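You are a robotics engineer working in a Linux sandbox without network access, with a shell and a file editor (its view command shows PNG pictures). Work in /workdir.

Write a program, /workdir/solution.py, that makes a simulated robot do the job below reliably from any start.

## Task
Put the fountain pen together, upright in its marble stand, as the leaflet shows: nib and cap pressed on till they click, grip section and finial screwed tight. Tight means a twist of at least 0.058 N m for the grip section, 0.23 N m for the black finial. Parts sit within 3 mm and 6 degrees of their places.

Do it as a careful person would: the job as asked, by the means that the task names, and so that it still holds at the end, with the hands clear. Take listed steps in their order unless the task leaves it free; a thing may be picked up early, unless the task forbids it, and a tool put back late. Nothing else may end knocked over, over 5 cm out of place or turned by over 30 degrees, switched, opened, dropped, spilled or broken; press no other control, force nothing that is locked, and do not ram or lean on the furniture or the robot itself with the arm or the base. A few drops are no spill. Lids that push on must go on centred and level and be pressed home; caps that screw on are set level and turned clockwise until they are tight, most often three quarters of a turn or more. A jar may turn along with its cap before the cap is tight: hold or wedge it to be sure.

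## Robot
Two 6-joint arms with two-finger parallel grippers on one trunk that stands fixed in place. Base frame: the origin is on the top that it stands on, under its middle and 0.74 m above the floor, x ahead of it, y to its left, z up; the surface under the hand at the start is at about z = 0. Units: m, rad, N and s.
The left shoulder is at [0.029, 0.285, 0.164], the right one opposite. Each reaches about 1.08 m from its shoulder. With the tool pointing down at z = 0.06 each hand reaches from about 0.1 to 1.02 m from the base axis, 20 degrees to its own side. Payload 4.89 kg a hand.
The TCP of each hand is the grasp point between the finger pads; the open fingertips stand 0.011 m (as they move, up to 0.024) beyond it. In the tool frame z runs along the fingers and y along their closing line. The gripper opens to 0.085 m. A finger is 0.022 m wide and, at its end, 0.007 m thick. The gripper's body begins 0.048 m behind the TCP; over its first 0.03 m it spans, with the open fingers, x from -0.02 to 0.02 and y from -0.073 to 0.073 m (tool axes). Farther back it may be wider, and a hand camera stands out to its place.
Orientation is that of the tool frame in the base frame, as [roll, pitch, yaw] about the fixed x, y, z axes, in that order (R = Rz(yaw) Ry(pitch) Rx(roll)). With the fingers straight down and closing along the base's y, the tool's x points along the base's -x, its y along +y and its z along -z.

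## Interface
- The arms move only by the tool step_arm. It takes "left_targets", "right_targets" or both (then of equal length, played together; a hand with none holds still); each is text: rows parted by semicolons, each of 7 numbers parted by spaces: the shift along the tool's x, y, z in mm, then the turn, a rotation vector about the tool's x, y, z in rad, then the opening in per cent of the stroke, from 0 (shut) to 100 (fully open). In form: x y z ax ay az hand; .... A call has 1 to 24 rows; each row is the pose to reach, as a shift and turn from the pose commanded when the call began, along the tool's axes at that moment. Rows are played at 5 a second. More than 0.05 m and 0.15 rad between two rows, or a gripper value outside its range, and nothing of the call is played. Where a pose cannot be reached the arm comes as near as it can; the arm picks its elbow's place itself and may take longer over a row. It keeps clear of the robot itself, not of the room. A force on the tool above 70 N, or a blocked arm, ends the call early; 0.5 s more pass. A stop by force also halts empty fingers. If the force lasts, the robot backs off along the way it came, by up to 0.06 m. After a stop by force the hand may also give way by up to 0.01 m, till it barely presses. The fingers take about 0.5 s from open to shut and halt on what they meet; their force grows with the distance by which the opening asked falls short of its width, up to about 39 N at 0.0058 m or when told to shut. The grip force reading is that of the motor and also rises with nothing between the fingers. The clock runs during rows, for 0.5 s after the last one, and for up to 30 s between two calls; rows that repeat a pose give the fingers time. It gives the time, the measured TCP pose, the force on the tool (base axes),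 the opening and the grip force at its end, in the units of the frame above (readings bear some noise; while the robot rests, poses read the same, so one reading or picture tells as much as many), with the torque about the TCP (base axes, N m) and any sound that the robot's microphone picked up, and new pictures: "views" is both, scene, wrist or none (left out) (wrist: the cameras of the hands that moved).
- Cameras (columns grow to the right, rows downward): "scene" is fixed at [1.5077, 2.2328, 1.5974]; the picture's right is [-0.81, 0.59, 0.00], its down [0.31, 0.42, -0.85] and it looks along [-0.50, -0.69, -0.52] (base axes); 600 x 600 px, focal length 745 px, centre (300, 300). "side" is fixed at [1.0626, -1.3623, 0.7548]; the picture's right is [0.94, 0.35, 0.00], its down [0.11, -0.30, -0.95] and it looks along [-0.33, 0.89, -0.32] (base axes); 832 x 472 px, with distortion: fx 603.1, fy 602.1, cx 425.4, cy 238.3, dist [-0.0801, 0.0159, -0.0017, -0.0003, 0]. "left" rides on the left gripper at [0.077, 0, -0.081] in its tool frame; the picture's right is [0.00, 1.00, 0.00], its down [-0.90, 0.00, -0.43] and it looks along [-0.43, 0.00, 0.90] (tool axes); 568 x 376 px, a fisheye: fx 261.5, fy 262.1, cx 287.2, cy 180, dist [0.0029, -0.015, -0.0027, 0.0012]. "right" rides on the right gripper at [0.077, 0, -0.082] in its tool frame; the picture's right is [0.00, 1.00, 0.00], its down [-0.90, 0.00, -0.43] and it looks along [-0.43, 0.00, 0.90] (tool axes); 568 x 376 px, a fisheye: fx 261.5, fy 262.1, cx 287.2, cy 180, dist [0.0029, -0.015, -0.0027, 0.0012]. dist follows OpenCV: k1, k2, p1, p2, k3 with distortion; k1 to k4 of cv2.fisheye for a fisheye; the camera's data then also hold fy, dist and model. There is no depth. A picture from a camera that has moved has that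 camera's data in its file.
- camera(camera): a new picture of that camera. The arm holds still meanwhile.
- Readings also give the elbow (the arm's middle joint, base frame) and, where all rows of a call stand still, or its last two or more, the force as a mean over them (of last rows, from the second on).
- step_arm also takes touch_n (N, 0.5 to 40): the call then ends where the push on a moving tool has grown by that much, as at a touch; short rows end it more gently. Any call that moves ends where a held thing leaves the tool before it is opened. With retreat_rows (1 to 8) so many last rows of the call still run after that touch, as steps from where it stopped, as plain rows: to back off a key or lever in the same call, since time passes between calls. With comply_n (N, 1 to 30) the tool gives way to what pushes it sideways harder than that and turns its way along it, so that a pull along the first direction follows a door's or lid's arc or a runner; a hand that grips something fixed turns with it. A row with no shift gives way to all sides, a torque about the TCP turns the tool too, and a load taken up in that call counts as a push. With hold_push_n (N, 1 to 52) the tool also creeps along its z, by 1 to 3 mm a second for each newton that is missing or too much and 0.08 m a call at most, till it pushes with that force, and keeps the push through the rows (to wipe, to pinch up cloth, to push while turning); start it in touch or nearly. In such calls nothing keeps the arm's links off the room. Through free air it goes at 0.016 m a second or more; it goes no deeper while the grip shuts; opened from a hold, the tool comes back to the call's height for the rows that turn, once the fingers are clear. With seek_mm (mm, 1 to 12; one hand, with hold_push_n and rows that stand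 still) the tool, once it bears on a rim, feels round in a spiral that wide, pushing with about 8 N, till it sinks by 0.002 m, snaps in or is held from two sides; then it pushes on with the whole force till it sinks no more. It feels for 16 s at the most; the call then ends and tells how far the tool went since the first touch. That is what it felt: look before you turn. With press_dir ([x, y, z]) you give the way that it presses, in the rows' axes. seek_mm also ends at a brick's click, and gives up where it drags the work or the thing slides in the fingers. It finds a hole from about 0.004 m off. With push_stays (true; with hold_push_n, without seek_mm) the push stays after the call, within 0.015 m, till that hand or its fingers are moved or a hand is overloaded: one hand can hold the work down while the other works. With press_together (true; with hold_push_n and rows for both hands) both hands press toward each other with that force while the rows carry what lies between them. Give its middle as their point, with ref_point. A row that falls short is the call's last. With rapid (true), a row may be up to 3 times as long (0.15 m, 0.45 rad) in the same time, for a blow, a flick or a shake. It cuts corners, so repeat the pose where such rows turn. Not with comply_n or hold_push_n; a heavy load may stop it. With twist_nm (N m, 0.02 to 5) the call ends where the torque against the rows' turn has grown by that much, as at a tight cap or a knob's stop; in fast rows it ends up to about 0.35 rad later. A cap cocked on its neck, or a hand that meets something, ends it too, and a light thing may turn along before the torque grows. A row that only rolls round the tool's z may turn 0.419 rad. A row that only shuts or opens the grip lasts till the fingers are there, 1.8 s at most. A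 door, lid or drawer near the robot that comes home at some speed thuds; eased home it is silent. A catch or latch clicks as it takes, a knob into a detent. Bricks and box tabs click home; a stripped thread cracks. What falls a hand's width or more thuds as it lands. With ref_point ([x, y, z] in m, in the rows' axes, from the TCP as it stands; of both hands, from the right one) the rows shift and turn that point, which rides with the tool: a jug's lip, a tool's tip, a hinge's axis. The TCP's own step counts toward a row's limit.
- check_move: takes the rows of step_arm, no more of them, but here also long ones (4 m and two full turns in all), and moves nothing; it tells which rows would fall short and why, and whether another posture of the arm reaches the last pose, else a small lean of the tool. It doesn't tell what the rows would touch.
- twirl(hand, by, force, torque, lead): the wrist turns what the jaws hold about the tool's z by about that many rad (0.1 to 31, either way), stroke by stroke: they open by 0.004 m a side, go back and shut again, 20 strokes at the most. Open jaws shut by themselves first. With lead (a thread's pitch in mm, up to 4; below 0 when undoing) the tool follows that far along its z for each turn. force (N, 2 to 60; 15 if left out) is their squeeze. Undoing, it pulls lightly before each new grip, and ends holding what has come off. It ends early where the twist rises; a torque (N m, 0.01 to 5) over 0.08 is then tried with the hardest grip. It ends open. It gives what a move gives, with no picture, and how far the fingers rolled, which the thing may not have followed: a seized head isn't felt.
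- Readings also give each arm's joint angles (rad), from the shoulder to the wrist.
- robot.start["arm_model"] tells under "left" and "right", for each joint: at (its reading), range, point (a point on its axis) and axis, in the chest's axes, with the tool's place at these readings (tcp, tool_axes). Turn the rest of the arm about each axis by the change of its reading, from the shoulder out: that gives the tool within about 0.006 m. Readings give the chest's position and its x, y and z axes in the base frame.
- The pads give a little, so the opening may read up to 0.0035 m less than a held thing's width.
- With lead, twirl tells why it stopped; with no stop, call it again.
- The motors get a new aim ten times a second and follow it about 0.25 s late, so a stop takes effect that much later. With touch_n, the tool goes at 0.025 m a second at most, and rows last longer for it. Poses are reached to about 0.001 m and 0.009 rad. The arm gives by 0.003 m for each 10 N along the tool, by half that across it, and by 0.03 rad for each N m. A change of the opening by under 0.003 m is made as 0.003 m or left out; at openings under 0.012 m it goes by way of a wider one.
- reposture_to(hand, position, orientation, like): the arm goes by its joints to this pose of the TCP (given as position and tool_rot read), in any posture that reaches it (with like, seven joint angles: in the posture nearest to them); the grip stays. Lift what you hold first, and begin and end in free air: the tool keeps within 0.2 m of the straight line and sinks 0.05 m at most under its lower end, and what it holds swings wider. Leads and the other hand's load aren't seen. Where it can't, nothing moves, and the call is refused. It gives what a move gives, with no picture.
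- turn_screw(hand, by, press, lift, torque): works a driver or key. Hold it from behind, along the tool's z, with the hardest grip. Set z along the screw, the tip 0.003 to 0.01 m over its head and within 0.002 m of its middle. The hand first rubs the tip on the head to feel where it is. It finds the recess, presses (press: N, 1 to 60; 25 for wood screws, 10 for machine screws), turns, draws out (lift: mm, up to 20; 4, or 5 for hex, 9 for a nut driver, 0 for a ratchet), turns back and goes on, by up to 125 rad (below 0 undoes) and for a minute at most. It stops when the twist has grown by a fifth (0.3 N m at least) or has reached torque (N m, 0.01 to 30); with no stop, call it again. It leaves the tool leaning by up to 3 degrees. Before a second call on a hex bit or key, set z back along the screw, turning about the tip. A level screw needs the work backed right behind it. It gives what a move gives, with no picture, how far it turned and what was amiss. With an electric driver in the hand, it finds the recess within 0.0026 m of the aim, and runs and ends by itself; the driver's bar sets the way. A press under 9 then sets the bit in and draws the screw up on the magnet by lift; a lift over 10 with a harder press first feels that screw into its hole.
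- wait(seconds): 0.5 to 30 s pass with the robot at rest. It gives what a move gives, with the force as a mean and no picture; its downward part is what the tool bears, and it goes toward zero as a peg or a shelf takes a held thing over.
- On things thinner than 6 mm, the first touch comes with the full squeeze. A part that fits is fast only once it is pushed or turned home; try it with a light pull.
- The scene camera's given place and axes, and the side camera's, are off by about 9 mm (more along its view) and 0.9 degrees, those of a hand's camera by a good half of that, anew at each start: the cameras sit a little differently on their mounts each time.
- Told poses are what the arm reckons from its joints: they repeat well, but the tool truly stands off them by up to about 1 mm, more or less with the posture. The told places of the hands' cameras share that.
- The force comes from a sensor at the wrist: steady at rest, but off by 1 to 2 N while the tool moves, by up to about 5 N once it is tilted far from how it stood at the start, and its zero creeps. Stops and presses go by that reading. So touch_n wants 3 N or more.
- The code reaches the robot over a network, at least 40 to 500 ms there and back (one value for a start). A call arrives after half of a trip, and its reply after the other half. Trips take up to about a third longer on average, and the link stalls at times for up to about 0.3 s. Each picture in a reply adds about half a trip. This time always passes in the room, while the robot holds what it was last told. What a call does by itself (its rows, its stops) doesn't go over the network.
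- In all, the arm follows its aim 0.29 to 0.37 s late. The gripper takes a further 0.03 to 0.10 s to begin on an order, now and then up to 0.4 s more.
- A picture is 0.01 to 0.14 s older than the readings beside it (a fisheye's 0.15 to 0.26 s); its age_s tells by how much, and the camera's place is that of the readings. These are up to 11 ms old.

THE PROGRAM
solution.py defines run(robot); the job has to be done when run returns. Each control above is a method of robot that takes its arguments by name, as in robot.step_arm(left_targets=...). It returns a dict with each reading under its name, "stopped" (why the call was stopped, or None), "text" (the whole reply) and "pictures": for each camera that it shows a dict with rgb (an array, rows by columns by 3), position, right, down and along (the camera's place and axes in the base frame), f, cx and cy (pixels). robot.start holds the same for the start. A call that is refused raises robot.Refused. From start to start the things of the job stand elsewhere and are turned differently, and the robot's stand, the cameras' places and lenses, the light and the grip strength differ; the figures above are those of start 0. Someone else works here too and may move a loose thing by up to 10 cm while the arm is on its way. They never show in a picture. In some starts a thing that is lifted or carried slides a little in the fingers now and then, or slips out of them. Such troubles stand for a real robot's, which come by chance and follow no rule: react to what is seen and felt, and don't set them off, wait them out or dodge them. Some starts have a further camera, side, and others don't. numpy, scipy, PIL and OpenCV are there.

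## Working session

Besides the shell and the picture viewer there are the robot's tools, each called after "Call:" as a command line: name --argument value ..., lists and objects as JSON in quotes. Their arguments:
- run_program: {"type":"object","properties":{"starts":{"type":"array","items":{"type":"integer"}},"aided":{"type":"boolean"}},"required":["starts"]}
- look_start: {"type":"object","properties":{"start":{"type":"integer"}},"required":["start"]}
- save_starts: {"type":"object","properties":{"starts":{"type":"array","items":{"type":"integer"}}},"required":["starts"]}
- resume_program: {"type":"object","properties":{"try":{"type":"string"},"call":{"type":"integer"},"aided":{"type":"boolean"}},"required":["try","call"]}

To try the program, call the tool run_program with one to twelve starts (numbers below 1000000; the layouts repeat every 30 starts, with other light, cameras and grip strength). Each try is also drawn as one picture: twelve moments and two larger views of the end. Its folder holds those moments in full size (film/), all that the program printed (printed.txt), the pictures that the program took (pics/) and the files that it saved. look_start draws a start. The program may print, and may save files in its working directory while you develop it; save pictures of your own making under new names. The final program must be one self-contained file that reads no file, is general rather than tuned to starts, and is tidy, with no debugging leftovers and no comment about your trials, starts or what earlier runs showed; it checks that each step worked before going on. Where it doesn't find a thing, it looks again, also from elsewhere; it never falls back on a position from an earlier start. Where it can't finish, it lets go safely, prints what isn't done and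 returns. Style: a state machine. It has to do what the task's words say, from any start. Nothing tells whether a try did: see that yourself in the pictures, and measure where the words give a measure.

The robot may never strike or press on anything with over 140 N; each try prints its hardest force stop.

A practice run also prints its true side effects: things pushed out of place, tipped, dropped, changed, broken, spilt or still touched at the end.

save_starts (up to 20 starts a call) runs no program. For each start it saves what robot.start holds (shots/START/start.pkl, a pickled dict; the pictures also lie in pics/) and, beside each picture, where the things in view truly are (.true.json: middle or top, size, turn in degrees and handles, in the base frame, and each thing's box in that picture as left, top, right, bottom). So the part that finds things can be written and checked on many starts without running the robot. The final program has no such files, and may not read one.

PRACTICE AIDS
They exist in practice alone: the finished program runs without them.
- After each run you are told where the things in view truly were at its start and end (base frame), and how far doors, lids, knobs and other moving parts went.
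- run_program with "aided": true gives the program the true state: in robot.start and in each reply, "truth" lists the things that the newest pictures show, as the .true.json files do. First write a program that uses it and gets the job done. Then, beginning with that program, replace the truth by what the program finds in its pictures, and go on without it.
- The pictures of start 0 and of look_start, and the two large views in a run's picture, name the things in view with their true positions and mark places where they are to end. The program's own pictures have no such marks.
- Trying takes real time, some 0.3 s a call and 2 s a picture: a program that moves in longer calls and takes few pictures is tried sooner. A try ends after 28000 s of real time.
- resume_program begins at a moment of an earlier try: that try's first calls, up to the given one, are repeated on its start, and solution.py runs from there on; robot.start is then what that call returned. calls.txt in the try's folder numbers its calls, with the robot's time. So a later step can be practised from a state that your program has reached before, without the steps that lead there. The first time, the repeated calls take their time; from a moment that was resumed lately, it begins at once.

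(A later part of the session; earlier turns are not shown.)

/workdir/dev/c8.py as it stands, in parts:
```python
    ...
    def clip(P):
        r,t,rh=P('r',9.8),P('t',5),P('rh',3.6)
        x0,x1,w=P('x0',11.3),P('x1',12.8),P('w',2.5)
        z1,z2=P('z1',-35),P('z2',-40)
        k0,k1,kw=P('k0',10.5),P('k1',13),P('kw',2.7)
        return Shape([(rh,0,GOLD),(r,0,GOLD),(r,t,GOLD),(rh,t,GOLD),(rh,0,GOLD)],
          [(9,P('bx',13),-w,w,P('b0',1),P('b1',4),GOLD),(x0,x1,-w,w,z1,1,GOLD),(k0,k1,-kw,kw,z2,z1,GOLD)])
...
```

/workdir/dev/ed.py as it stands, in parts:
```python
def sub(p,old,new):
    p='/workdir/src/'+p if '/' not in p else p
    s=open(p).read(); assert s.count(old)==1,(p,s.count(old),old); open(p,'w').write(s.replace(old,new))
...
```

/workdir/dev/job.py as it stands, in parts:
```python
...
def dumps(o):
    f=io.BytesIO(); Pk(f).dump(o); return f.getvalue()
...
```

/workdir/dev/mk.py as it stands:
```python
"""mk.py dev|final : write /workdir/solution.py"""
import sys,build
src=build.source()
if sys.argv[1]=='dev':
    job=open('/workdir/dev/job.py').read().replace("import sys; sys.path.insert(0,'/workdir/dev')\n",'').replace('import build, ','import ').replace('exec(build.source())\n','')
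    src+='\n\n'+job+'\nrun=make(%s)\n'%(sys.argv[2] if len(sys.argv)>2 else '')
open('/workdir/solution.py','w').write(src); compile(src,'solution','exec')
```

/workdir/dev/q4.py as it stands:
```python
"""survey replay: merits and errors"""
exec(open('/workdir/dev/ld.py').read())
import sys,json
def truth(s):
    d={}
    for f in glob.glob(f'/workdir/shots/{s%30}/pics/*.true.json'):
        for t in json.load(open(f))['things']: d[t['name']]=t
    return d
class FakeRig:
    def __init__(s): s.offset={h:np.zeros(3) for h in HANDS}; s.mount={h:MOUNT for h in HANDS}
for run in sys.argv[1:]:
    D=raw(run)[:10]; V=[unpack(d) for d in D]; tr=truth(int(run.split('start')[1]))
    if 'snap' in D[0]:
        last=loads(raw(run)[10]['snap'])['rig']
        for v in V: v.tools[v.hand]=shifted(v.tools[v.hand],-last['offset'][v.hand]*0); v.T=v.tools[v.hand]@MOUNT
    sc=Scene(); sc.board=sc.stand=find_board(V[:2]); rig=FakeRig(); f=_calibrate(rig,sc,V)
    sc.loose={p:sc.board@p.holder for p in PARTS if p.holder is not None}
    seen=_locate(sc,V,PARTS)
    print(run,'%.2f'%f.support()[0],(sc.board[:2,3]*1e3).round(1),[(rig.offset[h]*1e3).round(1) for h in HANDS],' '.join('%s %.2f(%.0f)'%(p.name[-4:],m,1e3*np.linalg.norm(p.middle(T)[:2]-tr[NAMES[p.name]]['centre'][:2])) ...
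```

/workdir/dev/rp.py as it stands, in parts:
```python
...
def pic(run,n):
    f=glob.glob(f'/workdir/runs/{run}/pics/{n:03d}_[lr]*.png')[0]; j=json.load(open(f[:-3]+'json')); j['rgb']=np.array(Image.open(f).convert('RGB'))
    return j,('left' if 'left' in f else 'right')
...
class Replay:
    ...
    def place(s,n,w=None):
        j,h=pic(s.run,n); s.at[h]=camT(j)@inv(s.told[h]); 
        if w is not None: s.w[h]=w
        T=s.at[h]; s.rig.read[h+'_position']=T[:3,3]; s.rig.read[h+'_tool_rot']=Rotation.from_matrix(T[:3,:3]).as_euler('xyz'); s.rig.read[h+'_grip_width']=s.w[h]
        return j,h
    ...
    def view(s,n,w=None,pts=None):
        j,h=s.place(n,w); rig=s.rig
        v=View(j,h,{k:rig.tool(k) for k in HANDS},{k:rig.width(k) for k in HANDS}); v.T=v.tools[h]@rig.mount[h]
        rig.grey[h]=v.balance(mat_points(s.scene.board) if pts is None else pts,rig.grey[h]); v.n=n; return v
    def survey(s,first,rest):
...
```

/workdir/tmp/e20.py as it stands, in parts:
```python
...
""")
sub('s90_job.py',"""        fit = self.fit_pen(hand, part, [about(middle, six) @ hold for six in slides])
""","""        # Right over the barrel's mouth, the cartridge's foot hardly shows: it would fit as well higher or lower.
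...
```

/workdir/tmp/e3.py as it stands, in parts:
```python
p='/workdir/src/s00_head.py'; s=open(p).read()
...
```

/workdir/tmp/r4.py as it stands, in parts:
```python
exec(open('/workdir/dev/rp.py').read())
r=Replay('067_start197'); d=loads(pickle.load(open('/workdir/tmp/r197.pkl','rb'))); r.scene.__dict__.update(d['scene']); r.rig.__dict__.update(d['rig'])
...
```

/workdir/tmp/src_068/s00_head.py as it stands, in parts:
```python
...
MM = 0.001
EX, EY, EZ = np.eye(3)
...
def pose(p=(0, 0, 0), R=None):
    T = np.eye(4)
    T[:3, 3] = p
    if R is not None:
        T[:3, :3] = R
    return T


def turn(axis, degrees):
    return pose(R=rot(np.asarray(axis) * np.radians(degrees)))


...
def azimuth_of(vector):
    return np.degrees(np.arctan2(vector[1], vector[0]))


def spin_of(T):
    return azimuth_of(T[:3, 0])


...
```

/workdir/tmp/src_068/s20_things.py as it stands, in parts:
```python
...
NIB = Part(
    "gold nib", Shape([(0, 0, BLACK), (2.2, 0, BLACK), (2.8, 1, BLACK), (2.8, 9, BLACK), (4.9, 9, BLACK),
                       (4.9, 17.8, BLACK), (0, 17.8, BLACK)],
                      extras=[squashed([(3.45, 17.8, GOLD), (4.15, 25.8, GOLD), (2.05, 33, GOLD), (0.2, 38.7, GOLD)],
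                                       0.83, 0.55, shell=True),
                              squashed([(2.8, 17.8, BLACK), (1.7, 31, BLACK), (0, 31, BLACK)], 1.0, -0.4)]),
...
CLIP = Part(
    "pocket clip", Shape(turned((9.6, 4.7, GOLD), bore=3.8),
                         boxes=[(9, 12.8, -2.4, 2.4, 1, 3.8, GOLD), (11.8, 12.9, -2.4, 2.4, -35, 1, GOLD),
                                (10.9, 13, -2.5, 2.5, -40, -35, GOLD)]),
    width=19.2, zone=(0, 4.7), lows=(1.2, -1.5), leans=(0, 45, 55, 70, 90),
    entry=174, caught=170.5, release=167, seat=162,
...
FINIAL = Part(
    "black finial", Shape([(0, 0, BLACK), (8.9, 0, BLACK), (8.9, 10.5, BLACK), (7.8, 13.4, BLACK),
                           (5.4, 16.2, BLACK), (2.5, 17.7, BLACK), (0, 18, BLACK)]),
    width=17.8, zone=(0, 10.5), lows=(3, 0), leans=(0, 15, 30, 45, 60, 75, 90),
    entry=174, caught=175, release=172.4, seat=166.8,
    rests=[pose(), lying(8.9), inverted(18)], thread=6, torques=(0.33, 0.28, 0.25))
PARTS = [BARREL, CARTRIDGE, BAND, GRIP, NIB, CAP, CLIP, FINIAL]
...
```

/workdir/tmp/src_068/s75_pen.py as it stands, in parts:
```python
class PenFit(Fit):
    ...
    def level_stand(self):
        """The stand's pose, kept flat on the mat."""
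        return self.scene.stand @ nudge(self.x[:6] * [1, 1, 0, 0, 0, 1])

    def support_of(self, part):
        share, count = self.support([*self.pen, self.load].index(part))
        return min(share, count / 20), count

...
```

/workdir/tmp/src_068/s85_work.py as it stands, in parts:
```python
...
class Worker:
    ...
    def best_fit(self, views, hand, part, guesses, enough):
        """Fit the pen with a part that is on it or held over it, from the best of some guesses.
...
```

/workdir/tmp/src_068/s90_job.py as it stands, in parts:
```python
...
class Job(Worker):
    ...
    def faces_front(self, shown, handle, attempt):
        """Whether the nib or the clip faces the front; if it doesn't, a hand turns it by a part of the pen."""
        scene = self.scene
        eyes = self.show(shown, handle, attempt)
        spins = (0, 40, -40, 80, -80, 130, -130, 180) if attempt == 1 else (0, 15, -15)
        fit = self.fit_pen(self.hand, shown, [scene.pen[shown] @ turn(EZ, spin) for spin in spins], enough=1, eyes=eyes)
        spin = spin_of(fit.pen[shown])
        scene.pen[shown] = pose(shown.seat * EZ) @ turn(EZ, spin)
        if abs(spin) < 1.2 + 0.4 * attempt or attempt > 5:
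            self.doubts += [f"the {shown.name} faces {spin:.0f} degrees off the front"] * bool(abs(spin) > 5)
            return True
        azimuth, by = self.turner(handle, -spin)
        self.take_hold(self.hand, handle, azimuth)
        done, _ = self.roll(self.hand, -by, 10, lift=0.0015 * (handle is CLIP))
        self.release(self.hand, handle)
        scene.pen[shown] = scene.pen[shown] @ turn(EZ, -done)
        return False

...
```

Call:
run_program --starts '[204,205,206,207,208,209,210,211,212,213,214,215]'

```text
start 204: the program ran to its end; ended at 1088 s after 535 calls; force stops 0; side effects: none; picture: runs/068_start204/film.png
truly, at the start (base frame, m): pen barrel middle [0.595, -0.12, 0.053], turned 90.0 degrees; ink cartridge middle [0.595, -0.2, 0.05], turned 90.0 degrees; gold band middle [0.495, -0.12, 0.024], turned 90.0 degrees; pocket clip middle [0.417, -0.174, 0.018], turned 66.0 degrees; grip section middle [0.459, -0.239, 0.016], turned -39.0 degrees; gold nib middle [0.557, 0.071, 0.014], turned 60.0 degrees; teal pen cap middle [0.556, 0.153, 0.019], turned -150.0 degrees; black finial middle [0.4, -0.052, 0.018], turned 18.0 degrees; marble pen stand middle [0.505, 0.0, 0.035], turned 90.0 degrees; fountain pen board middle [0.515, 0.0, 0.03], turned 90.0 degrees; fountain pen leaflet middle [0.239, 0.0, 0.133], turned 90.0 degrees
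truly, at the end (base frame, m): pen barrel middle [0.504, 0.0, 0.075], turned 107.0 degrees; ink cartridge middle [0.504, 0.001, 0.084], turned 100.0 degrees; gold band middle [0.505, 0.001, 0.104], turned 107.0 degrees; pocket clip middle [0.505, 0.0, 0.154], turned 90.0 degrees; grip section middle [0.504, 0.0, 0.121], turned 2.0 degrees; gold nib middle [0.504, 0.0, 0.146], turned 90.0 degrees; teal pen cap middle [0.504, 0.0, 0.145], turned -166.0 degrees; black finial middle [0.504, 0.0, 0.185], turned 17.0 degrees
The pen is put together.

start 205: the program ran to its end; ended at 1311 s after 594 calls; force stops 0; side effects: none; picture: runs/068_start205/film.png
truly, at the start (base frame, m): pen barrel middle [0.545, -0.07, 0.053], turned 90.0 degrees; ink cartridge middle [0.545, -0.15, 0.05], turned 90.0 degrees; gold band middle [0.445, -0.07, 0.024], turned 90.0 degrees; pocket clip middle [0.634, -0.019, 0.008], turned -76.0 degrees; grip section middle [0.611, 0.037, 0.016], turned 87.0 degrees; gold nib middle [0.422, 0.326, 0.014], turned 9.0 degrees; teal pen cap middle [0.372, 0.214, 0.019], turned 76.0 degrees; black finial middle [0.37, -0.012, 0.018], turned 72.0 degrees; marble pen stand middle [0.455, 0.05, 0.035], turned 90.0 degrees; fountain pen board middle [0.465, 0.05, 0.03], turned 90.0 degrees; fountain pen leaflet middle [0.189, 0.05, 0.133], turned 90.0 degrees
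truly, at the end (base frame, m): pen barrel middle [0.455, 0.049, 0.075], turned -160.0 degrees; ink cartridge middle [0.456, 0.05, 0.084], turned -126.0 degrees; gold band middle [0.456, 0.049, 0.104], turned -159.0 degrees; pocket clip middle [0.457, 0.049, 0.154], turned 91.0 degrees; grip section middle [0.455, 0.049, 0.121], turned 61.0 degrees; gold nib middle [0.455, 0.049, 0.146], turned 89.0 degrees; teal pen cap middle [0.455, 0.049, 0.145], turned -142.0 degrees; black finial middle [0.455, 0.049, 0.185], turned 79.0 degrees
The pen is put together.

start 206: the program ran to its end; ended at 1161 s after 516 calls; force stops 0; side effects: none; picture: runs/068_start206/film.png
truly, at the start (base frame, m): pen barrel middle [0.545, -0.07, 0.053], turned 90.0 degrees; ink cartridge middle [0.545, -0.15, 0.05], turned 90.0 degrees; gold band middle [0.445, -0.07, 0.024], turned 90.0 degrees; pocket clip middle [0.556, 0.005, 0.018], turned -54.0 degrees; grip section middle [0.524, 0.08, 0.016], turned -17.0 degrees; gold nib middle [0.511, 0.282, 0.014], turned 44.0 degrees; teal pen cap middle [0.383, 0.326, 0.019], turned 79.0 degrees; black finial middle [0.556, 0.266, 0.02], turned 46.0 degrees; marble pen stand middle [0.455, 0.05, 0.035], turned 90.0 degrees; fountain pen board middle [0.465, 0.05, 0.03], turned 90.0 degrees
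truly, at the end (base frame, m): pen barrel middle [0.455, 0.05, 0.075], turned -161.0 degrees; ink cartridge middle [0.455, 0.051, 0.084], turned -148.0 degrees; gold band middle [0.455, 0.05, 0.104], turned -161.0 degrees; pocket clip middle [0.457, 0.051, 0.154], turned 89.0 degrees; grip section middle [0.455, 0.05, 0.121], turned 65.0 degrees; teal pen cap middle [0.455, 0.05, 0.145], turned -160.0 degrees; black finial middle [0.455, 0.05, 0.185], turned -67.0 degrees
The pen is put together.

start 207: the program ran to its end; ended at 1103 s after 532 calls; force stops 0; side effects: none; picture: runs/068_start207/film.png
truly, at the start (base frame, m): pen barrel middle [0.545, -0.17, 0.053], turned 90.0 degrees; ink cartridge middle [0.545, -0.25, 0.05], turned 90.0 degrees; gold band middle [0.445, -0.17, 0.024], turned 90.0 degrees; pocket clip middle [0.416, 0.026, 0.018], turned 169.0 degrees; grip section middle [0.557, -0.071, 0.016], turned 21.0 degrees; gold nib middle [0.524, 0.146, 0.014], turned -12.0 degrees; teal pen cap middle [0.579, 0.015, 0.019], turned -3.0 degrees; black finial middle [0.362, 0.19, 0.018], turned 145.0 degrees; marble pen stand middle [0.455, -0.05, 0.035], turned 90.0 degrees; fountain pen board middle [0.465, -0.05, 0.03], turned 90.0 degrees; fountain pen leaflet middle [0.189, -0.05, 0.133], turned 90.0 degrees
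truly, at the end (base frame, m): pen barrel middle [0.455, -0.05, 0.075], turned -178.0 degrees; ink cartridge middle [0.455, -0.049, 0.084], turned -177.0 degrees; gold band middle [0.455, -0.05, 0.104], turned -178.0 degrees; pocket clip middle [0.457, -0.05, 0.154], turned 90.0 degrees; grip section middle [0.455, -0.05, 0.121], turned 106.0 degrees; teal pen cap middle [0.455, -0.05, 0.145], turned -119.0 degrees; black finial middle [0.455, -0.05, 0.185], turned 154.0 degrees
The pen is put together.

start 208: the program ran to its end; ended at 1305 s after 565 calls; force stops 0; side effects: none; picture: runs/068_start208/film.png
truly, at the start (base frame, m): pen barrel middle [0.545, -0.17, 0.053], turned 90.0 degrees; ink cartridge middle [0.545, -0.25, 0.05], turned 90.0 degrees; gold band middle [0.445, -0.17, 0.024], turned 90.0 degrees; pocket clip middle [0.556, 0.23, 0.018], turned -121.0 degrees; grip section middle [0.369, -0.175, 0.016], turned -32.0 degrees; gold nib middle [0.615, -0.224, 0.014], turned 26.0 degrees; teal pen cap middle [0.593, -0.091, 0.019], turned 57.0 degrees; black finial middle [0.469, 0.228, 0.018], turned -45.0 degrees; marble pen stand middle [0.455, -0.05, 0.035], turned 90.0 degrees; fountain pen board middle [0.465, -0.05, 0.03], turned 90.0 degrees; fountain pen leaflet middle [0.189, -0.05, 0.133], turned 90.0 degrees
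truly, at the end (base frame, m): pen barrel middle [0.456, -0.05, 0.075], turned 133.0 degrees; gold band middle [0.455, -0.05, 0.104], turned 128.0 degrees; pocket clip middle [0.457, -0.05, 0.154], turned 88.0 degrees; teal pen cap middle [0.456, -0.05, 0.145], turned 92.0 degrees; black finial middle [0.456, -0.05, 0.185], turned -50.0 degrees
The pen is put together.

start 209: the program ran to its end; ended at 1216 s after 647 calls; force stops 0; side effects: none; picture: runs/068_start209/film.png
truly, at the start (base frame, m): pen barrel middle [0.595, -0.02, 0.053], turned 90.0 degrees; ink cartridge middle [0.595, -0.1, 0.05], turned 90.0 degrees; gold band middle [0.495, -0.02, 0.024], turned 90.0 degrees; pocket clip middle [0.451, 0.381, 0.018], turned 2.0 degrees; grip section middle [0.477, -0.141, 0.016], turned 5.0 degrees; gold nib middle [0.498, 0.232, 0.014], turned 63.0 degrees; teal pen cap middle [0.514, 0.31, 0.019], turned -159.0 degrees; black finial middle [0.588, 0.37, 0.018], turned -135.0 degrees; marble pen stand middle [0.505, 0.1, 0.035], turned 90.0 degrees; fountain pen board middle [0.515, 0.1, 0.03], turned 90.0 degrees; fountain pen leaflet middle [0.239, 0.1, 0.133], turned 90.0 degrees
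truly, at the end (base frame, m): pen barrel middle [0.505, 0.1, 0.075], turned -139.0 degrees; ink cartridge middle [0.506, 0.099, 0.084], turned -165.0 degrees; gold band middle [0.506, 0.1, 0.104], turned -133.0 degrees; pocket clip middle [0.508, 0.1, 0.154], turned 91.0 degrees; grip section middle [0.505, 0.1, 0.121], turned 86.0 degrees; teal pen cap middle [0.505, 0.1, 0.145], turned 142.0 degrees; black finial middle [0.506, 0.1, 0.185], turned -128.0 degrees
The pen is put together.

start 210: the program ran to its end; ended at 1361 s after 527 calls; force stops 0; side effects: none; picture: runs/068_start210/film.png
truly, at the start (base frame, m): pen barrel middle [0.595, -0.12, 0.053], turned 90.0 degrees; ink cartridge middle [0.595, -0.2, 0.05], turned 90.0 degrees; gold band middle [0.495, -0.12, 0.024], turned 90.0 degrees; pocket clip middle [0.532, -0.096, 0.018], turned 49.0 degrees; grip section middle [0.581, 0.011, 0.016], turned 90.0 degrees; gold nib middle [0.428, 0.156, 0.014], turned 37.0 degrees; teal pen cap middle [0.525, 0.235, 0.019], turned 142.0 degrees; black finial middle [0.622, 0.122, 0.018], turned -46.0 degrees; marble pen stand middle [0.505, 0.0, 0.035], turned 90.0 degrees; fountain pen board middle [0.515, 0.0, 0.03], turned 90.0 degrees; fountain pen leaflet middle [0.239, 0.0, 0.133], turned 90.0 degrees
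truly, at the end (base frame, m): pen barrel middle [0.505, -0.001, 0.075], turned 100.0 degrees; ink cartridge middle [0.504, 0.0, 0.084], turned 106.0 degrees; gold band middle [0.505, -0.001, 0.104], turned 110.0 degrees; pocket clip middle [0.507, -0.001, 0.154], turned 90.0 degrees; grip section middle [0.505, -0.001, 0.121], turned -148.0 degrees; teal pen cap middle [0.505, -0.001, 0.145], turned -108.0 degrees; black finial middle [0.505, -0.001, 0.185], turned -42.0 degrees
The pen is put together.

start 211: the program ran to its end; ended at 1111 s after 566 calls; force stops 0; side effects: none; picture: runs/068_start211/film.png
truly, at the start (base frame, m): pen barrel middle [0.595, -0.17, 0.053], turned 90.0 degrees; ink cartridge middle [0.595, -0.25, 0.05], turned 90.0 degrees; gold band middle [0.495, -0.17, 0.024], turned 90.0 degrees; pocket clip middle [0.424, -0.186, 0.018], turned 99.0 degrees; grip section middle [0.636, -0.06, 0.016], turned 74.0 degrees; gold nib middle [0.578, -0.104, 0.014], turned -60.0 degrees; teal pen cap middle [0.428, -0.006, 0.019], turned 127.0 degrees; black finial middle [0.604, 0.177, 0.018], turned 54.0 degrees; marble pen stand middle [0.505, -0.05, 0.035], turned 90.0 degrees; fountain pen board middle [0.515, -0.05, 0.03], turned 90.0 degrees; fountain pen leaflet middle [0.239, -0.05, 0.133], turned 90.0 degrees
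truly, at the end (base frame, m): pen barrel middle [0.506, -0.05, 0.075], turned 126.0 degrees; ink cartridge middle [0.506, -0.05, 0.084], turned 120.0 degrees; gold band middle [0.506, -0.05, 0.104], turned 121.0 degrees; pocket clip middle [0.507, -0.05, 0.154], turned 91.0 degrees; grip section middle [0.506, -0.05, 0.121], turned 80.0 degrees; teal pen cap middle [0.506, -0.05, 0.145], turned 165.0 degrees; black finial middle [0.506, -0.05, 0.185], turned 33.0 degrees
The pen is put together.

start 212: the program ran to its end; ended at 1215 s after 572 calls; force stops 0; side effects: none; picture: runs/068_start212/film.png
truly, at the start (base frame, m): pen barrel middle [0.545, -0.12, 0.053], turned 90.0 degrees; ink cartridge middle [0.545, -0.2, 0.05], turned 90.0 degrees; gold band middle [0.445, -0.12, 0.024], turned 90.0 degrees; pocket clip middle [0.579, 0.088, 0.018], turned 168.0 degrees; grip section middle [0.532, 0.005, 0.016], turned -11.0 degrees; gold nib middle [0.356, 0.203, 0.014], turned -41.0 degrees; teal pen cap middle [0.598, 0.164, 0.019], turned 45.0 degrees; black finial middle [0.453, 0.105, 0.018], turned -90.0 degrees; marble pen stand middle [0.455, 0.0, 0.035], turned 90.0 degrees; fountain pen board middle [0.465, 0.0, 0.03], turned 90.0 degrees
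truly, at the end (base frame, m): pen barrel middle [0.454, -0.001, 0.075], turned 135.0 degrees; ink cartridge middle [0.454, 0.0, 0.084], turned 143.0 degrees; gold band middle [0.455, -0.001, 0.104], turned 135.0 degrees; pocket clip middle [0.456, 0.0, 0.154], turned 91.0 degrees; grip section middle [0.454, -0.001, 0.121], turned 98.0 degrees; gold nib middle [0.454, -0.001, 0.146], turned 96.0 degrees; teal pen cap middle [0.454, -0.001, 0.145], turned 160.0 degrees; black finial middle [0.454, -0.001, 0.185], turned -83.0 degrees
The pen is put together.

start 213: the program ran to its end; ended at 1158 s after 584 calls; force stops 0; side effects: none; picture: runs/068_start213/film.png
truly, at the start (base frame, m): pen barrel middle [0.545, -0.17, 0.053], turned 90.0 degrees; ink cartridge middle [0.545, -0.25, 0.05], turned 90.0 degrees; gold band middle [0.445, -0.17, 0.024], turned 90.0 degrees; pocket clip middle [0.495, 0.201, 0.018], turned 68.0 degrees; grip section middle [0.549, 0.022, 0.016], turned -28.0 degrees; gold nib middle [0.453, 0.214, 0.014], turned -46.0 degrees; teal pen cap middle [0.548, 0.205, 0.019], turned -32.0 degrees; black finial middle [0.617, 0.124, 0.018], turned 87.0 degrees; marble pen stand middle [0.455, -0.05, 0.035], turned 90.0 degrees; fountain pen board middle [0.465, -0.05, 0.03], turned 90.0 degrees
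truly, at the end (base frame, m): pen barrel middle [0.456, -0.05, 0.075], turned 152.0 degrees; ink cartridge middle [0.455, -0.05, 0.084], turned 143.0 degrees; gold band middle [0.456, -0.05, 0.104], turned 153.0 degrees; pocket clip middle [0.458, -0.049, 0.154], turned 89.0 degrees; grip section middle [0.456, -0.05, 0.121], turned 102.0 degrees; teal pen cap middle [0.456, -0.05, 0.145], turned 99.0 degrees; black finial middle [0.456, -0.05, 0.185], turned 88.0 degrees
The pen is put together.

start 214: the program ran to its end; ended at 1320 s after 569 calls; force stops 0; side effects: none; picture: runs/068_start214/film.png
truly, at the start (base frame, m): pen barrel middle [0.595, -0.07, 0.053], turned 90.0 degrees; ink cartridge middle [0.595, -0.15, 0.05], turned 90.0 degrees; gold band middle [0.495, -0.07, 0.024], turned 90.0 degrees; pocket clip middle [0.681, -0.101, 0.008], turned 96.0 degrees; grip section middle [0.588, 0.115, 0.016], turned 3.0 degrees; gold nib middle [0.655, -0.064, 0.014], turned 47.0 degrees; teal pen cap middle [0.668, 0.219, 0.019], turned -71.0 degrees; black finial middle [0.574, 0.148, 0.018], turned 124.0 degrees; marble pen stand middle [0.505, 0.05, 0.035], turned 90.0 degrees; fountain pen board middle [0.515, 0.05, 0.03], turned 90.0 degrees
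truly, at the end (base frame, m): pen barrel middle [0.505, 0.049, 0.075], turned -135.0 degrees; ink cartridge middle [0.505, 0.049, 0.084], turned -134.0 degrees; gold band middle [0.505, 0.05, 0.104], turned -136.0 degrees; pocket clip middle [0.507, 0.05, 0.154], turned 90.0 degrees; grip section middle [0.505, 0.05, 0.121], turned 95.0 degrees; teal pen cap middle [0.505, 0.05, 0.145], turned -175.0 degrees; black finial middle [0.505, 0.05, 0.185], turned 115.0 degrees
The pen is put together.

start 215: the program ran to its end; ended at 1176 s after 553 calls; force stops 0; side effects: none; picture: runs/068_start215/film.png
truly, at the start (base frame, m): pen barrel middle [0.545, -0.22, 0.053], turned 90.0 degrees; ink cartridge middle [0.545, -0.3, 0.05], turned 90.0 degrees; gold band middle [0.445, -0.22, 0.024], turned 90.0 degrees; pocket clip middle [0.378, -0.048, 0.018], turned -58.0 degrees; grip section middle [0.56, -0.274, 0.016], turned -7.0 degrees; gold nib middle [0.612, -0.313, 0.014], turned -1.0 degrees; teal pen cap middle [0.376, -0.151, 0.019], turned 48.0 degrees; black finial middle [0.527, 0.072, 0.018], turned -41.0 degrees; fountain pen leaflet middle [0.189, -0.1, 0.133], turned 90.0 degrees; marble pen stand middle [0.455, -0.1, 0.035], turned 90.0 degrees; fountain pen board middle [0.465, -0.1, 0.03], turned 90.0 degrees
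truly, at the end (base frame, m): pen barrel middle [0.455, -0.1, 0.075], turned 90.0 degrees; ink cartridge middle [0.454, -0.1, 0.084], turned 104.0 degrees; gold band middle [0.455, -0.1, 0.104], turned 91.0 degrees; pocket clip middle [0.456, -0.099, 0.154], turned 90.0 degrees; grip section middle [0.455, -0.1, 0.121], turned 0.0 degrees; gold nib middle [0.455, -0.1, 0.146], turned 91.0 degrees; teal pen cap middle [0.455, -0.1, 0.145], turned 97.0 degrees; black finial middle [0.455, -0.1, 0.185], turned -36.0 degrees
The pen is put together.
```

```bash
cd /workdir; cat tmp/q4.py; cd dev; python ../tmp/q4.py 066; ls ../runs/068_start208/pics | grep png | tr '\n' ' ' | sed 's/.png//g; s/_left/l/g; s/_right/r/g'
```

```text
import pickle,glob,sys,numpy as np
w=lambda a:(a+180)%360-180
for f in sorted(sum([glob.glob(f'/workdir/runs/{r}*/truths.pkl') for r in sys.argv[1:]],[])):
    T=pickle.load(open(f,'rb')); off={}; out=[]; last=None
    for d in T:
        y={t['name']:t['yaw'] for t in d['truth'] or [] if 'yaw' in t and t['centre'][2]>0.06}
        tag=d['tag']
        if tag.split()[0] not in('nib','cap','clip','nial'): continue
        if tag.startswith('nib') and 'FACE' not in tag: continue
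        nib=None
        if 'gold nib' in y:
            nib=y['gold nib']
            for k in('pen barrel','grip section'):
                if k in y: off[k]=y[k]-nib
        else:
            for k in('grip section','pen barrel'):
                if k in y and k in off: nib=y[k]-off[k]; break
        if nib is None: continue
        clip=y.get('pocket clip') if tag.startswith('nial') or tag=='clip FACE' else None
        s='%d'%w(nib-90)+('' if clip is None else '/%d'%w(clip-90)); key=tag.split()[0][:3]+tag.split()[1][:3].lower()
        if last and last[0]==key: last[1].append(s)
        else: last=(key,[s]); out.append(last)
    def show(k,v):
        u=[v[0]]
        for x in v[1:]:
            if x!=u[-1] and '/' in x or ('/' not in v[-1] and x!=u[-1]): u.append(x)
        return k[3:].upper()+' '+(u[-1] if k in('nibfac',) or k[3:] in('fin','pic','ali','sea') else '>'.join(u[:1]+u[1:][-2:]))
    print(f.split('/')[3][4:].replace('start',''),' '.join(('| ' if k[3:]=='fin' else '')+show(k,v) for k,v in out if k[3:] not in('pic','sea')))
134 FAC 1 | FIN 1 ALI 1 VER 1 PRE 1 | FIN 1 ALI 1 VER 1 FAC 1/-30>1/-1 | FIN 1/-1 ALI 1/-1 STE 1/-1 VER 1/-1 HOL 1/-1 SCR 1/-2 REF 0/-3>0/1 SCR -1/1>-2/0 SQU -5/-4>0/1
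138 FAC 0 | FIN 0 ALI 0 VER 0 PRE 0 | FIN 0 ALI 0 VER 0 FAC 0/-17>0/1 | FIN 0/1 ALI 0/1 STE 0/1 VER 0/0 HOL 0/0 SCR 0/0 REF 0/0>0/-4>0/-1 SCR 0/-1 SQU -1/-3>1/-1
141 FAC 0 | FIN 0 ALI 0 VER 1 PRE 1 | FIN 0 | FIN 0 | FIN 0 ALI 0 VER 0 FAC 0/10 VER 4 FAC 4/12>4/0 | FIN 4/0 ALI 4/0 STE 4/0 VER 4/2 HOL 4/2 SCR 4/2 REF 4/1 SCR 4/1 SQU -10/-14>4/0
142 FAC 0 | FIN 0 ALI 0 VER 0 PRE 0 | FIN 0 ALI 0 VER 0 FAC 0/-120>0/2 | FIN 0/2 ALI 0/2 STE 0/2 VER 0/14 HOL 0/14 SCR 0/13 REF 1/13>1/1 SCR 1/1 SQU 2/1
144 FAC 2 | FIN 2 ALI 2 VER 2 PRE 2 | FIN 2 ALI 2 VER 2 FAC 2/0 | FIN 2/0 ALI 2/0 STE 2/0 VER 2/1 HOL 2/1 SCR 2/-2 REF 2/-2>2/2 SCR 2/2 SQU 3/1
149 FAC -1 | FIN -1 ALI -1 VER -1 PRE -1 | FIN -1 ALI -1 VER -1 FAC -1/1 | FIN -1/1 ALI -1/1 STE -1/1 VER -1/1 HOL -1/1 SCR 0/1 REF 0/2 SCR 0/2 SQU 0/2>-2/-1
150 FAC 0 | FIN 0 ALI 0 VER 0 PRE 0 | FIN 0 ALI 0 VER 0 FAC 0/10>0/0 | FIN 0/0 ALI 0/0 STE 0/0 VER 1/2 HOL 1/2 SCR 1/3>1/2 REF 0/2 SCR 0/2 SQU -13/-12>-3/-1
152 FAC 0 | FIN 0 ALI 0 VER 0 PRE 0 | FIN 0 ALI 0 VER 0 FAC 0/-30>0/-1 | FIN 0/-1 ALI 0/-1 STE 0/-1 VER 0/4 HOL 0/4 SCR 0/4 REF 1/5>1/-3>2/-1 SCR 2/-1>2/0 SQU 5/2>2/-1
153 FAC 1 | FIN 1 ALI 1 VER 1 PRE 1 | FIN 1 ALI 1 VER 1 FAC 1/-30>1/1 | FIN 1/1 | FIN 1/1 ALI 1/1 STE 1/1 VER 0/0 HOL 0/0 SCR 0/0 REF 1/1 SCR 1/1 SQU 2/1>2/1>-1/-1
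154 FAC 0 | FIN 0 ALI 0 VER 0 PRE 0 | FIN 0 ALI 0 VER 0 FAC 0/17>0/0 | FIN 0/0 ALI 0/0 STE 0/0 VER 4/8 HOL 4/8 SCR 4/8 REF 5/9>5/4>5/2 SCR 5/2 SQU 10/6>5/2
159 FAC 0 | FIN 0 ALI 0 VER 0 PRE 0 | FIN 0 ALI 0 VER 0 FAC 0/1>0/0 | FIN 0/0 ALI 0/0 STE 0/0 VER 0/-1 HOL 0/-1 SCR 0/0 REF 1/1>2/4 SCR 2/4>2/5 SQU 2/4>-2/0
160 FAC 0 | FIN 0 | FIN 0 ALI 0 VER 0 PRE 0 | FIN 0 ALI 0 VER 0 FAC 0/2>0/1 | FIN 0/1 ALI 0/1 STE 0/1 VER 1/5 HOL 1/5 SCR 1/5 REF 1/5>2/5>2/1 SCR 2/1 SQU 6/5>1/0
000l 000r 000_scene 000_side 002l 005r 009l 011l 014l 016l 020r 023r 026r 028r 031r 033r 037r 048l 049r 053l 054r 060l 061r 066r 070r 073r 083l 084r 087l 089r 100l 101r 106r 110r 113r 122l 123r 126l 127r 134l 135r 141r 143r 147l 158r 161r 164r 168l 177l 178r 181l 182r 197l 198r 204l 205r 210l 211r 241l 242r 275r 279r 283l 295r 298r 303l 312l 313r 317l 318r 327l 328r 333l 334r 348l 349r 351l 352r 362l 363r 367r 371r 376l 384l 385r 388l 389r 399l 400r 403l 404r 417l 419l 422l 431l 432r 436l 437r 443l 444r 447l 448r 452l 453r 471l 472r 478l 480l 484r 491l 492r 495l 496r 499l 500r 514l 515r 520l 521r 537l 538r 556l 557r 559l 560r 569l 570r 572l 573r 592l 593r 617l 618r 
```

View /workdir/runs/068_start208/film.png

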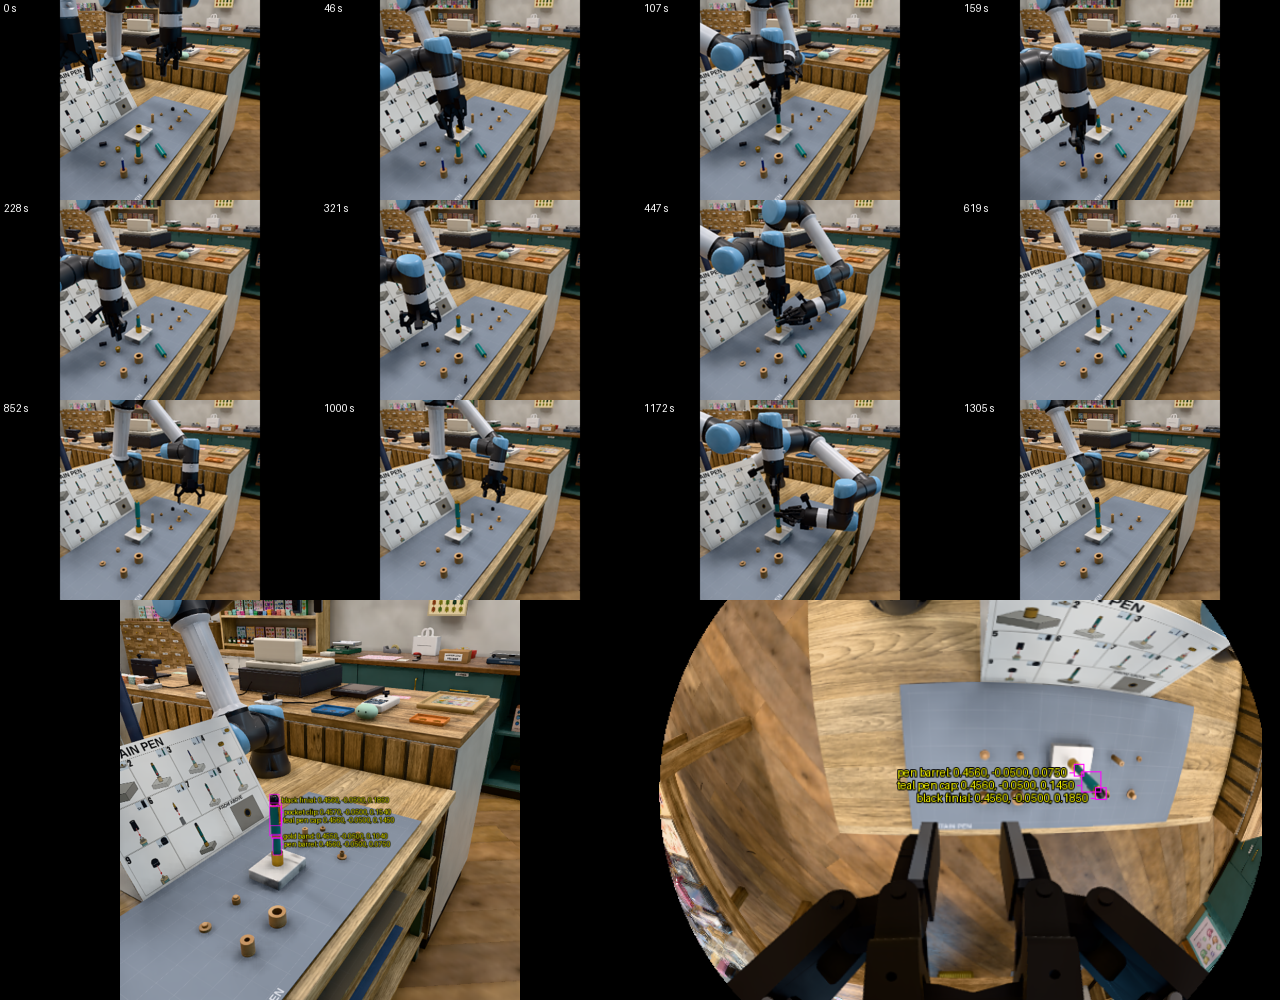

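```bash
cd /workdir/dev; ls ../runs/068_start212/pics | grep png | tr '\n' ' ' | sed 's/.png//g; s/_left/l/g; s/_right/r/g'; echo; grep -c . ../runs/068_start212/calls.txt; tail -3 ../runs/068_start212/calls.txt
```

```text
000l 000r 000_scene 000_side 002l 005r 009l 011l 014l 016l 020r 023r 026r 028r 031r 033r 037l 048l 049r 053l 054r 069l 070r 074r 077r 079r 089l 090r 094l 095r 105l 106r 111r 113r 116r 125l 126r 130l 131r 140l 141r 146l 149l 153l 163l 164r 167l 169r 178l 179r 186l 187r 195l 196r 223l 224r 255l 257l 259l 269l 270r 273l 275r 283l 284r 297l 298r 301l 302r 322l 323r 325l 326r 336l 337r 339l 341l 345l 354l 355r 358l 359r 372l 373r 377l 378r 398l 400l 403l 412l 413r 416l 417r 426l 427r 431l 432r 434l 435r 455l 456r 460l 462l 464l 472l 473r 477l 478r 491l 492r 503l 504r 510l 511r 517l 518r 541l 544l 545r 558l 561l 562r 574l 578l 579r 598l 599r 622l 623r 
572
570 1195.8 s camera
571 1209.9 s step_arm
572 1215.0 s step_arm
```

```bash
cd /workdir/dev; cat > ../tmp/r7.py <<'E'
exec(open('/workdir/dev/rp.py').read())
r=Replay('068_start212'); r.survey([2,5],[9,11,14,16,20,23,26,28]); sc=r.scene
pickle.dump(dumps(dict(scene=r.scene.__dict__,rig={k:getattr(r.rig,k) for k in('offset','mount','grey')})),open('/workdir/tmp/r212.pkl','wb'))
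def upto(p):
    sc.pen={q:pose(q.seat*EZ) for q in PARTS[:PARTS.index(p)+1]}; sc.loose={}
def one(ns,p,g=(0,),wl=0.03,wr=0.03):
    for n in ns: r.place(n,wl if pic(r.run,n)[1]=='left' else wr)
    V=[r.view(n) for n in ns]
    f=r.j.best_fit(V,V[0].hand,p,[pose(p.seat*EZ)@turn(EZ,s) for s in g],1); sc.stand=f.level_stand()
    az=['%.0f/%.0f'%(azimuth_of(v.T[:3,3]-sc.stand[:3,3]),1e3*(v.T[2,3])) for v in V]
    print(ns,p.name,np.round(f.support_of(p),2),'spin %.1f'%spin_of(f.pen[p]),az,flush=True)
upto(NIB)
for ns in((301,302),(322,323),(325,326),(336,337),(354,355),(358,359)): one(ns,NIB,(0,15,-15,40,-40))
upto(CLIP)
for ns in((426,427),(431,432),(434,435),(455,456),(472,473),(477,478),(491,492)): one(ns,CLIP,(0,15,-15))
upto(FINIAL)
for ns,z in(((503,504),173),((510,511),173),((517,518),173),((541,),171),((544,545),171),((558,),171),((561,562),171),((574,),169),((578,579),169),((598,599),167),((622,623),167)):
    sc.pen[FINIAL]=pose(z*MM*EZ); one(ns,CLIP,(0,15,-15))
E
python ../tmp/r7.py
```

```text
cal (np.float64(0.8489757962622951), np.float64(3113.194244893836)) [ 0.455  -0.0008] {'left': array([0.0002, 0.0006, 0.0001]), 'right': array([-0.0002, -0.0006,  0.    ])}
{'black finial': array([0.453, 0.104, 0.009]), 'barrel': array([ 0.544, -0.121,  0.013]), 'grip section': array([ 0.529, -0.009,  0.016]), 'cap': array([0.625, 0.136, 0.018]), 'gold band': array([ 0.445, -0.121,  0.021]), 'ink cartridge': array([ 0.545, -0.201,  0.013]), 'pocket clip': array([0.581, 0.105, 0.019]), 'gold nib': array([0.369, 0.217, 0.014])}
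(301, 302) gold nib [  0.75 132.61] spin -33.4 ['-138/289', '-44/156']
(322, 323) gold nib [ 0.58 36.98] spin -38.4 ['166/228', '-126/590']
(325, 326) gold nib [ 0.95 28.46] spin -42.1 ['150/288', '-126/590']
(336, 337) gold nib [ 0.74 50.42] spin 1.5 ['162/228', '-126/590']
(354, 355) gold nib [ 0.66 68.38] spin 10.0 ['131/240', '-135/159']
(358, 359) gold nib [ 0.2 19.8] spin 15.0 ['131/198', '-135/159']
(426, 427) pocket clip [  0.83 139.25] spin -27.3 ['-158/224', '-45/221']
(431, 432) pocket clip [  0.86 137.14] spin -26.2 ['143/306', '-29/174']
(434, 435) pocket clip [  0.86 136.12] spin -26.2 ['145/306', '-29/174']
(455, 456) pocket clip [  0.89 139.04] spin -0.1 ['151/306', '-29/174']
(472, 473) pocket clip [  0.91 146.11] spin -0.2 ['-59/311', '-119/204']
(477, 478) pocket clip [  0.81 153.93] spin -3.2 ['-59/300', '-119/204']
(491, 492) pocket clip [  0.77 165.24] spin -3.9 ['-59/298', '-59/195']
(503, 504) pocket clip [  0.72 123.73] spin -1.4 ['-59/341', '-60/195']
(510, 511) pocket clip [  0.75 109.72] spin -0.7 ['151/323', '-60/195']
(517, 518) pocket clip [  0.76 125.14] spin -3.0 ['150/323', '-60/196']
(541,) pocket clip [ 0.8  98.17] spin 4.4 ['13/175']
(544, 545) pocket clip [  0.78 119.5 ] spin -1.6 ['154/321', '-60/196']
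(558,) pocket clip [ 0.83 97.69] spin 1.1 ['14/175']
(561, 562) pocket clip [  0.77 119.47] spin -3.9 ['153/321', '-60/196']
(574,) pocket clip [ 0.77 97.36] spin 0.5 ['14/175']
(578, 579) pocket clip [  0.89 117.87] spin -3.9 ['152/321', '-60/196']
(598, 599) pocket clip [  0.83 116.34] spin -5.3 ['152/319', '-60/196']
(622, 623) pocket clip [  0.89 118.52] spin 0.7 ['151/318', '-15/191']
```

```bash
cd /workdir/dev; cat > ../tmp/e21.py <<'E'
from ed import *
sub('s90_job.py',"""        scene.pen[shown] = pose(shown.seat * EZ) @ turn(EZ, spin)
        if abs(spin)""","""        scene.pen[shown] = pose(shown.seat * EZ) @ turn(EZ, spin)
        if scene.keeper:
            # The hidden nib has likely gone along with some of the clip's swing; both are squared together later.
            scene.pen[NIB] = scene.pen[NIB] @ turn(EZ, np.clip(spin / 3, -2.5, 2.5) * (attempt == 1))
            spin -= spin_of(scene.pen[NIB])
        if abs(spin)""")
E
PYTHONPATH=. python ../tmp/e21.py; cat runsim.sh; grep -n "def fit_pen" -A22 sim.py; time LAST=1 timeout 500 bash runsim.sh 0 "2 3" "13 24" 2>&1 | tail -12
```

```text
# runsim.sh flip "a b c" "d e f"
export OMP_NUM_THREADS=1 PYTHONWARNINGS=ignore
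timeout 570 python sim.py $1 $2 > ../tmp/sa.txt 2>&1 &
timeout 570 python sim.py $1 $3 > ../tmp/sb.txt 2>&1; wait; cat ../tmp/sa.txt ../tmp/sb.txt | sed 's/ p5[0-9]\/[0-9]*!!//g' | cut -c1-500
40:    def fit_pen(s,hand,part,guesses,enough=0,eyes=0):
41-        sc=s.scene; P=apply(sc.stand,[0,0,part.entry]); C=[(s.rig.tool(h)@MOUNT)[:3,3] for h in (hand,OTHER[hand])]
42-        key=s.tag.split()[-1]
43-        if (key=='ALIGN' and s.visits[State.ALIGN]==2) or (key=='FACE' and s.visits[State[key]]==1 and part is not NIB):
44-            d=np.linalg.norm(C[1]-P); a=angle(C[0]-P,C[1]-P); s.out.append('%s%d/%d%s'%(key[0].lower(),d*100,a,'!!' if d>0.27 or not 35<a<150 else ''))
45-        pen=dict(sc.pen)
46-        if part in pen: pen[part]=guesses[0]
47-        if key in('REFACE','SQUARE') and enough==1:
48-            v=s.visits[State[key]]; s.out.append('%s[%d %d]'%(key[:2],*[azimuth_of(c-P) for c in C])); pen[part]=pose(part.seat*EZ)@turn(EZ,{1:25,2:-25}.get(v,0))
49-        return types.SimpleNamespace(axis=sc.stand,hold=sc.held.get(hand,[0,0])[1],pen=pen,support_of=lambda p:(1,100),mouth_is_filled=lambda:True)
50-    def go(s):
51-        state=State.NEXT
52-        if os.environ.get('LAST'):
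53-            s.todo=[CLIP,FINIAL]; s.scene.untouched=set()
54-            for p in PARTS[:-1]: s.scene.pen[p]=pose(p.seat*EZ); del s.scene.loose[p]
55-        while state is not State.DONE:
56-            s.tag=(s.part.name[-4:].strip() if s.todo and s.part else '')+' '+state.name
57-            if state is State.FIND and s.visits[State.FIND]==0: s.out.append('|'+s.part.name[-4:].strip())
58-            if state in(State.SHOVE,State.GIVE_UP,State.SEARCH): s.out.append(state.name)
59-            state=s.step(state)
60-            if state is State.RECOVER: s.out.append('TROUBLE[%s: %s]'%(s.tag,s.trouble if isinstance(s.trouble,Trouble) else ''.join(traceback.format_exception(s.trouble))[-600:]))
61-            if s.visits[State.RECOVER]>2: break
62-if __name__=='__main__':
2 |nial L0 a11/63 UNREACH:nial STEADY [-0.07  0.43  1.79  1.99  0.3   0.62] H119/90/110 H-120/90/110 RE[-15 59] RE[-15 59] RE[-15 59] RE[-15 59] SQ[-149 15] SQ[-149 15] SQ[-149 15] rows 1453 12s
3 |nial L~ R0 a11/91 H-162/90/116 H-162/90/116 RE[-149 17] RE[-177 17] RE[-147 17] RE[-147 17] SQ[-150 0] SQ[-150 0] SQ[-150 0] rows 1271 9s
13 |nial R~ L0 a11/100 H156/82/116 H156/82/116 RE[160 -24] RE[152 -24] RE[-177 -24] RE[162 -24] SQ[159 0] SQ[159 0] SQ[159 0] rows 1243 7s
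24 |nial R0 a11/54 H-120/90/110 H119/90/110 RE[0 -60] RE[0 -60] RE[0 -60] RE[0 -60] SQ[150 -14] SQ[150 -14] SQ[150 -14] rows 1513 12s
real	0m21.162s
user	0m39.454s
sys	0m1.265s
```

```bash
cd /workdir/dev; python mk.py final; cd ..; diff solution.py tmp/solution_068.py; python -c "
import ast;ast.parse(open('solution.py').read())"; cp solution.py tmp/solution_069.py; cp -r src tmp/src_069
```

```text
2320,2323d2319
<         if scene.keeper:
<             # The hidden nib has likely gone along with some of the clip's swing; both are squared together later.
<             scene.pen[NIB] = scene.pen[NIB] @ turn(EZ, np.clip(spin / 3, -2.5, 2.5) * (attempt == 1))
<             spin -= spin_of(scene.pen[NIB])
```

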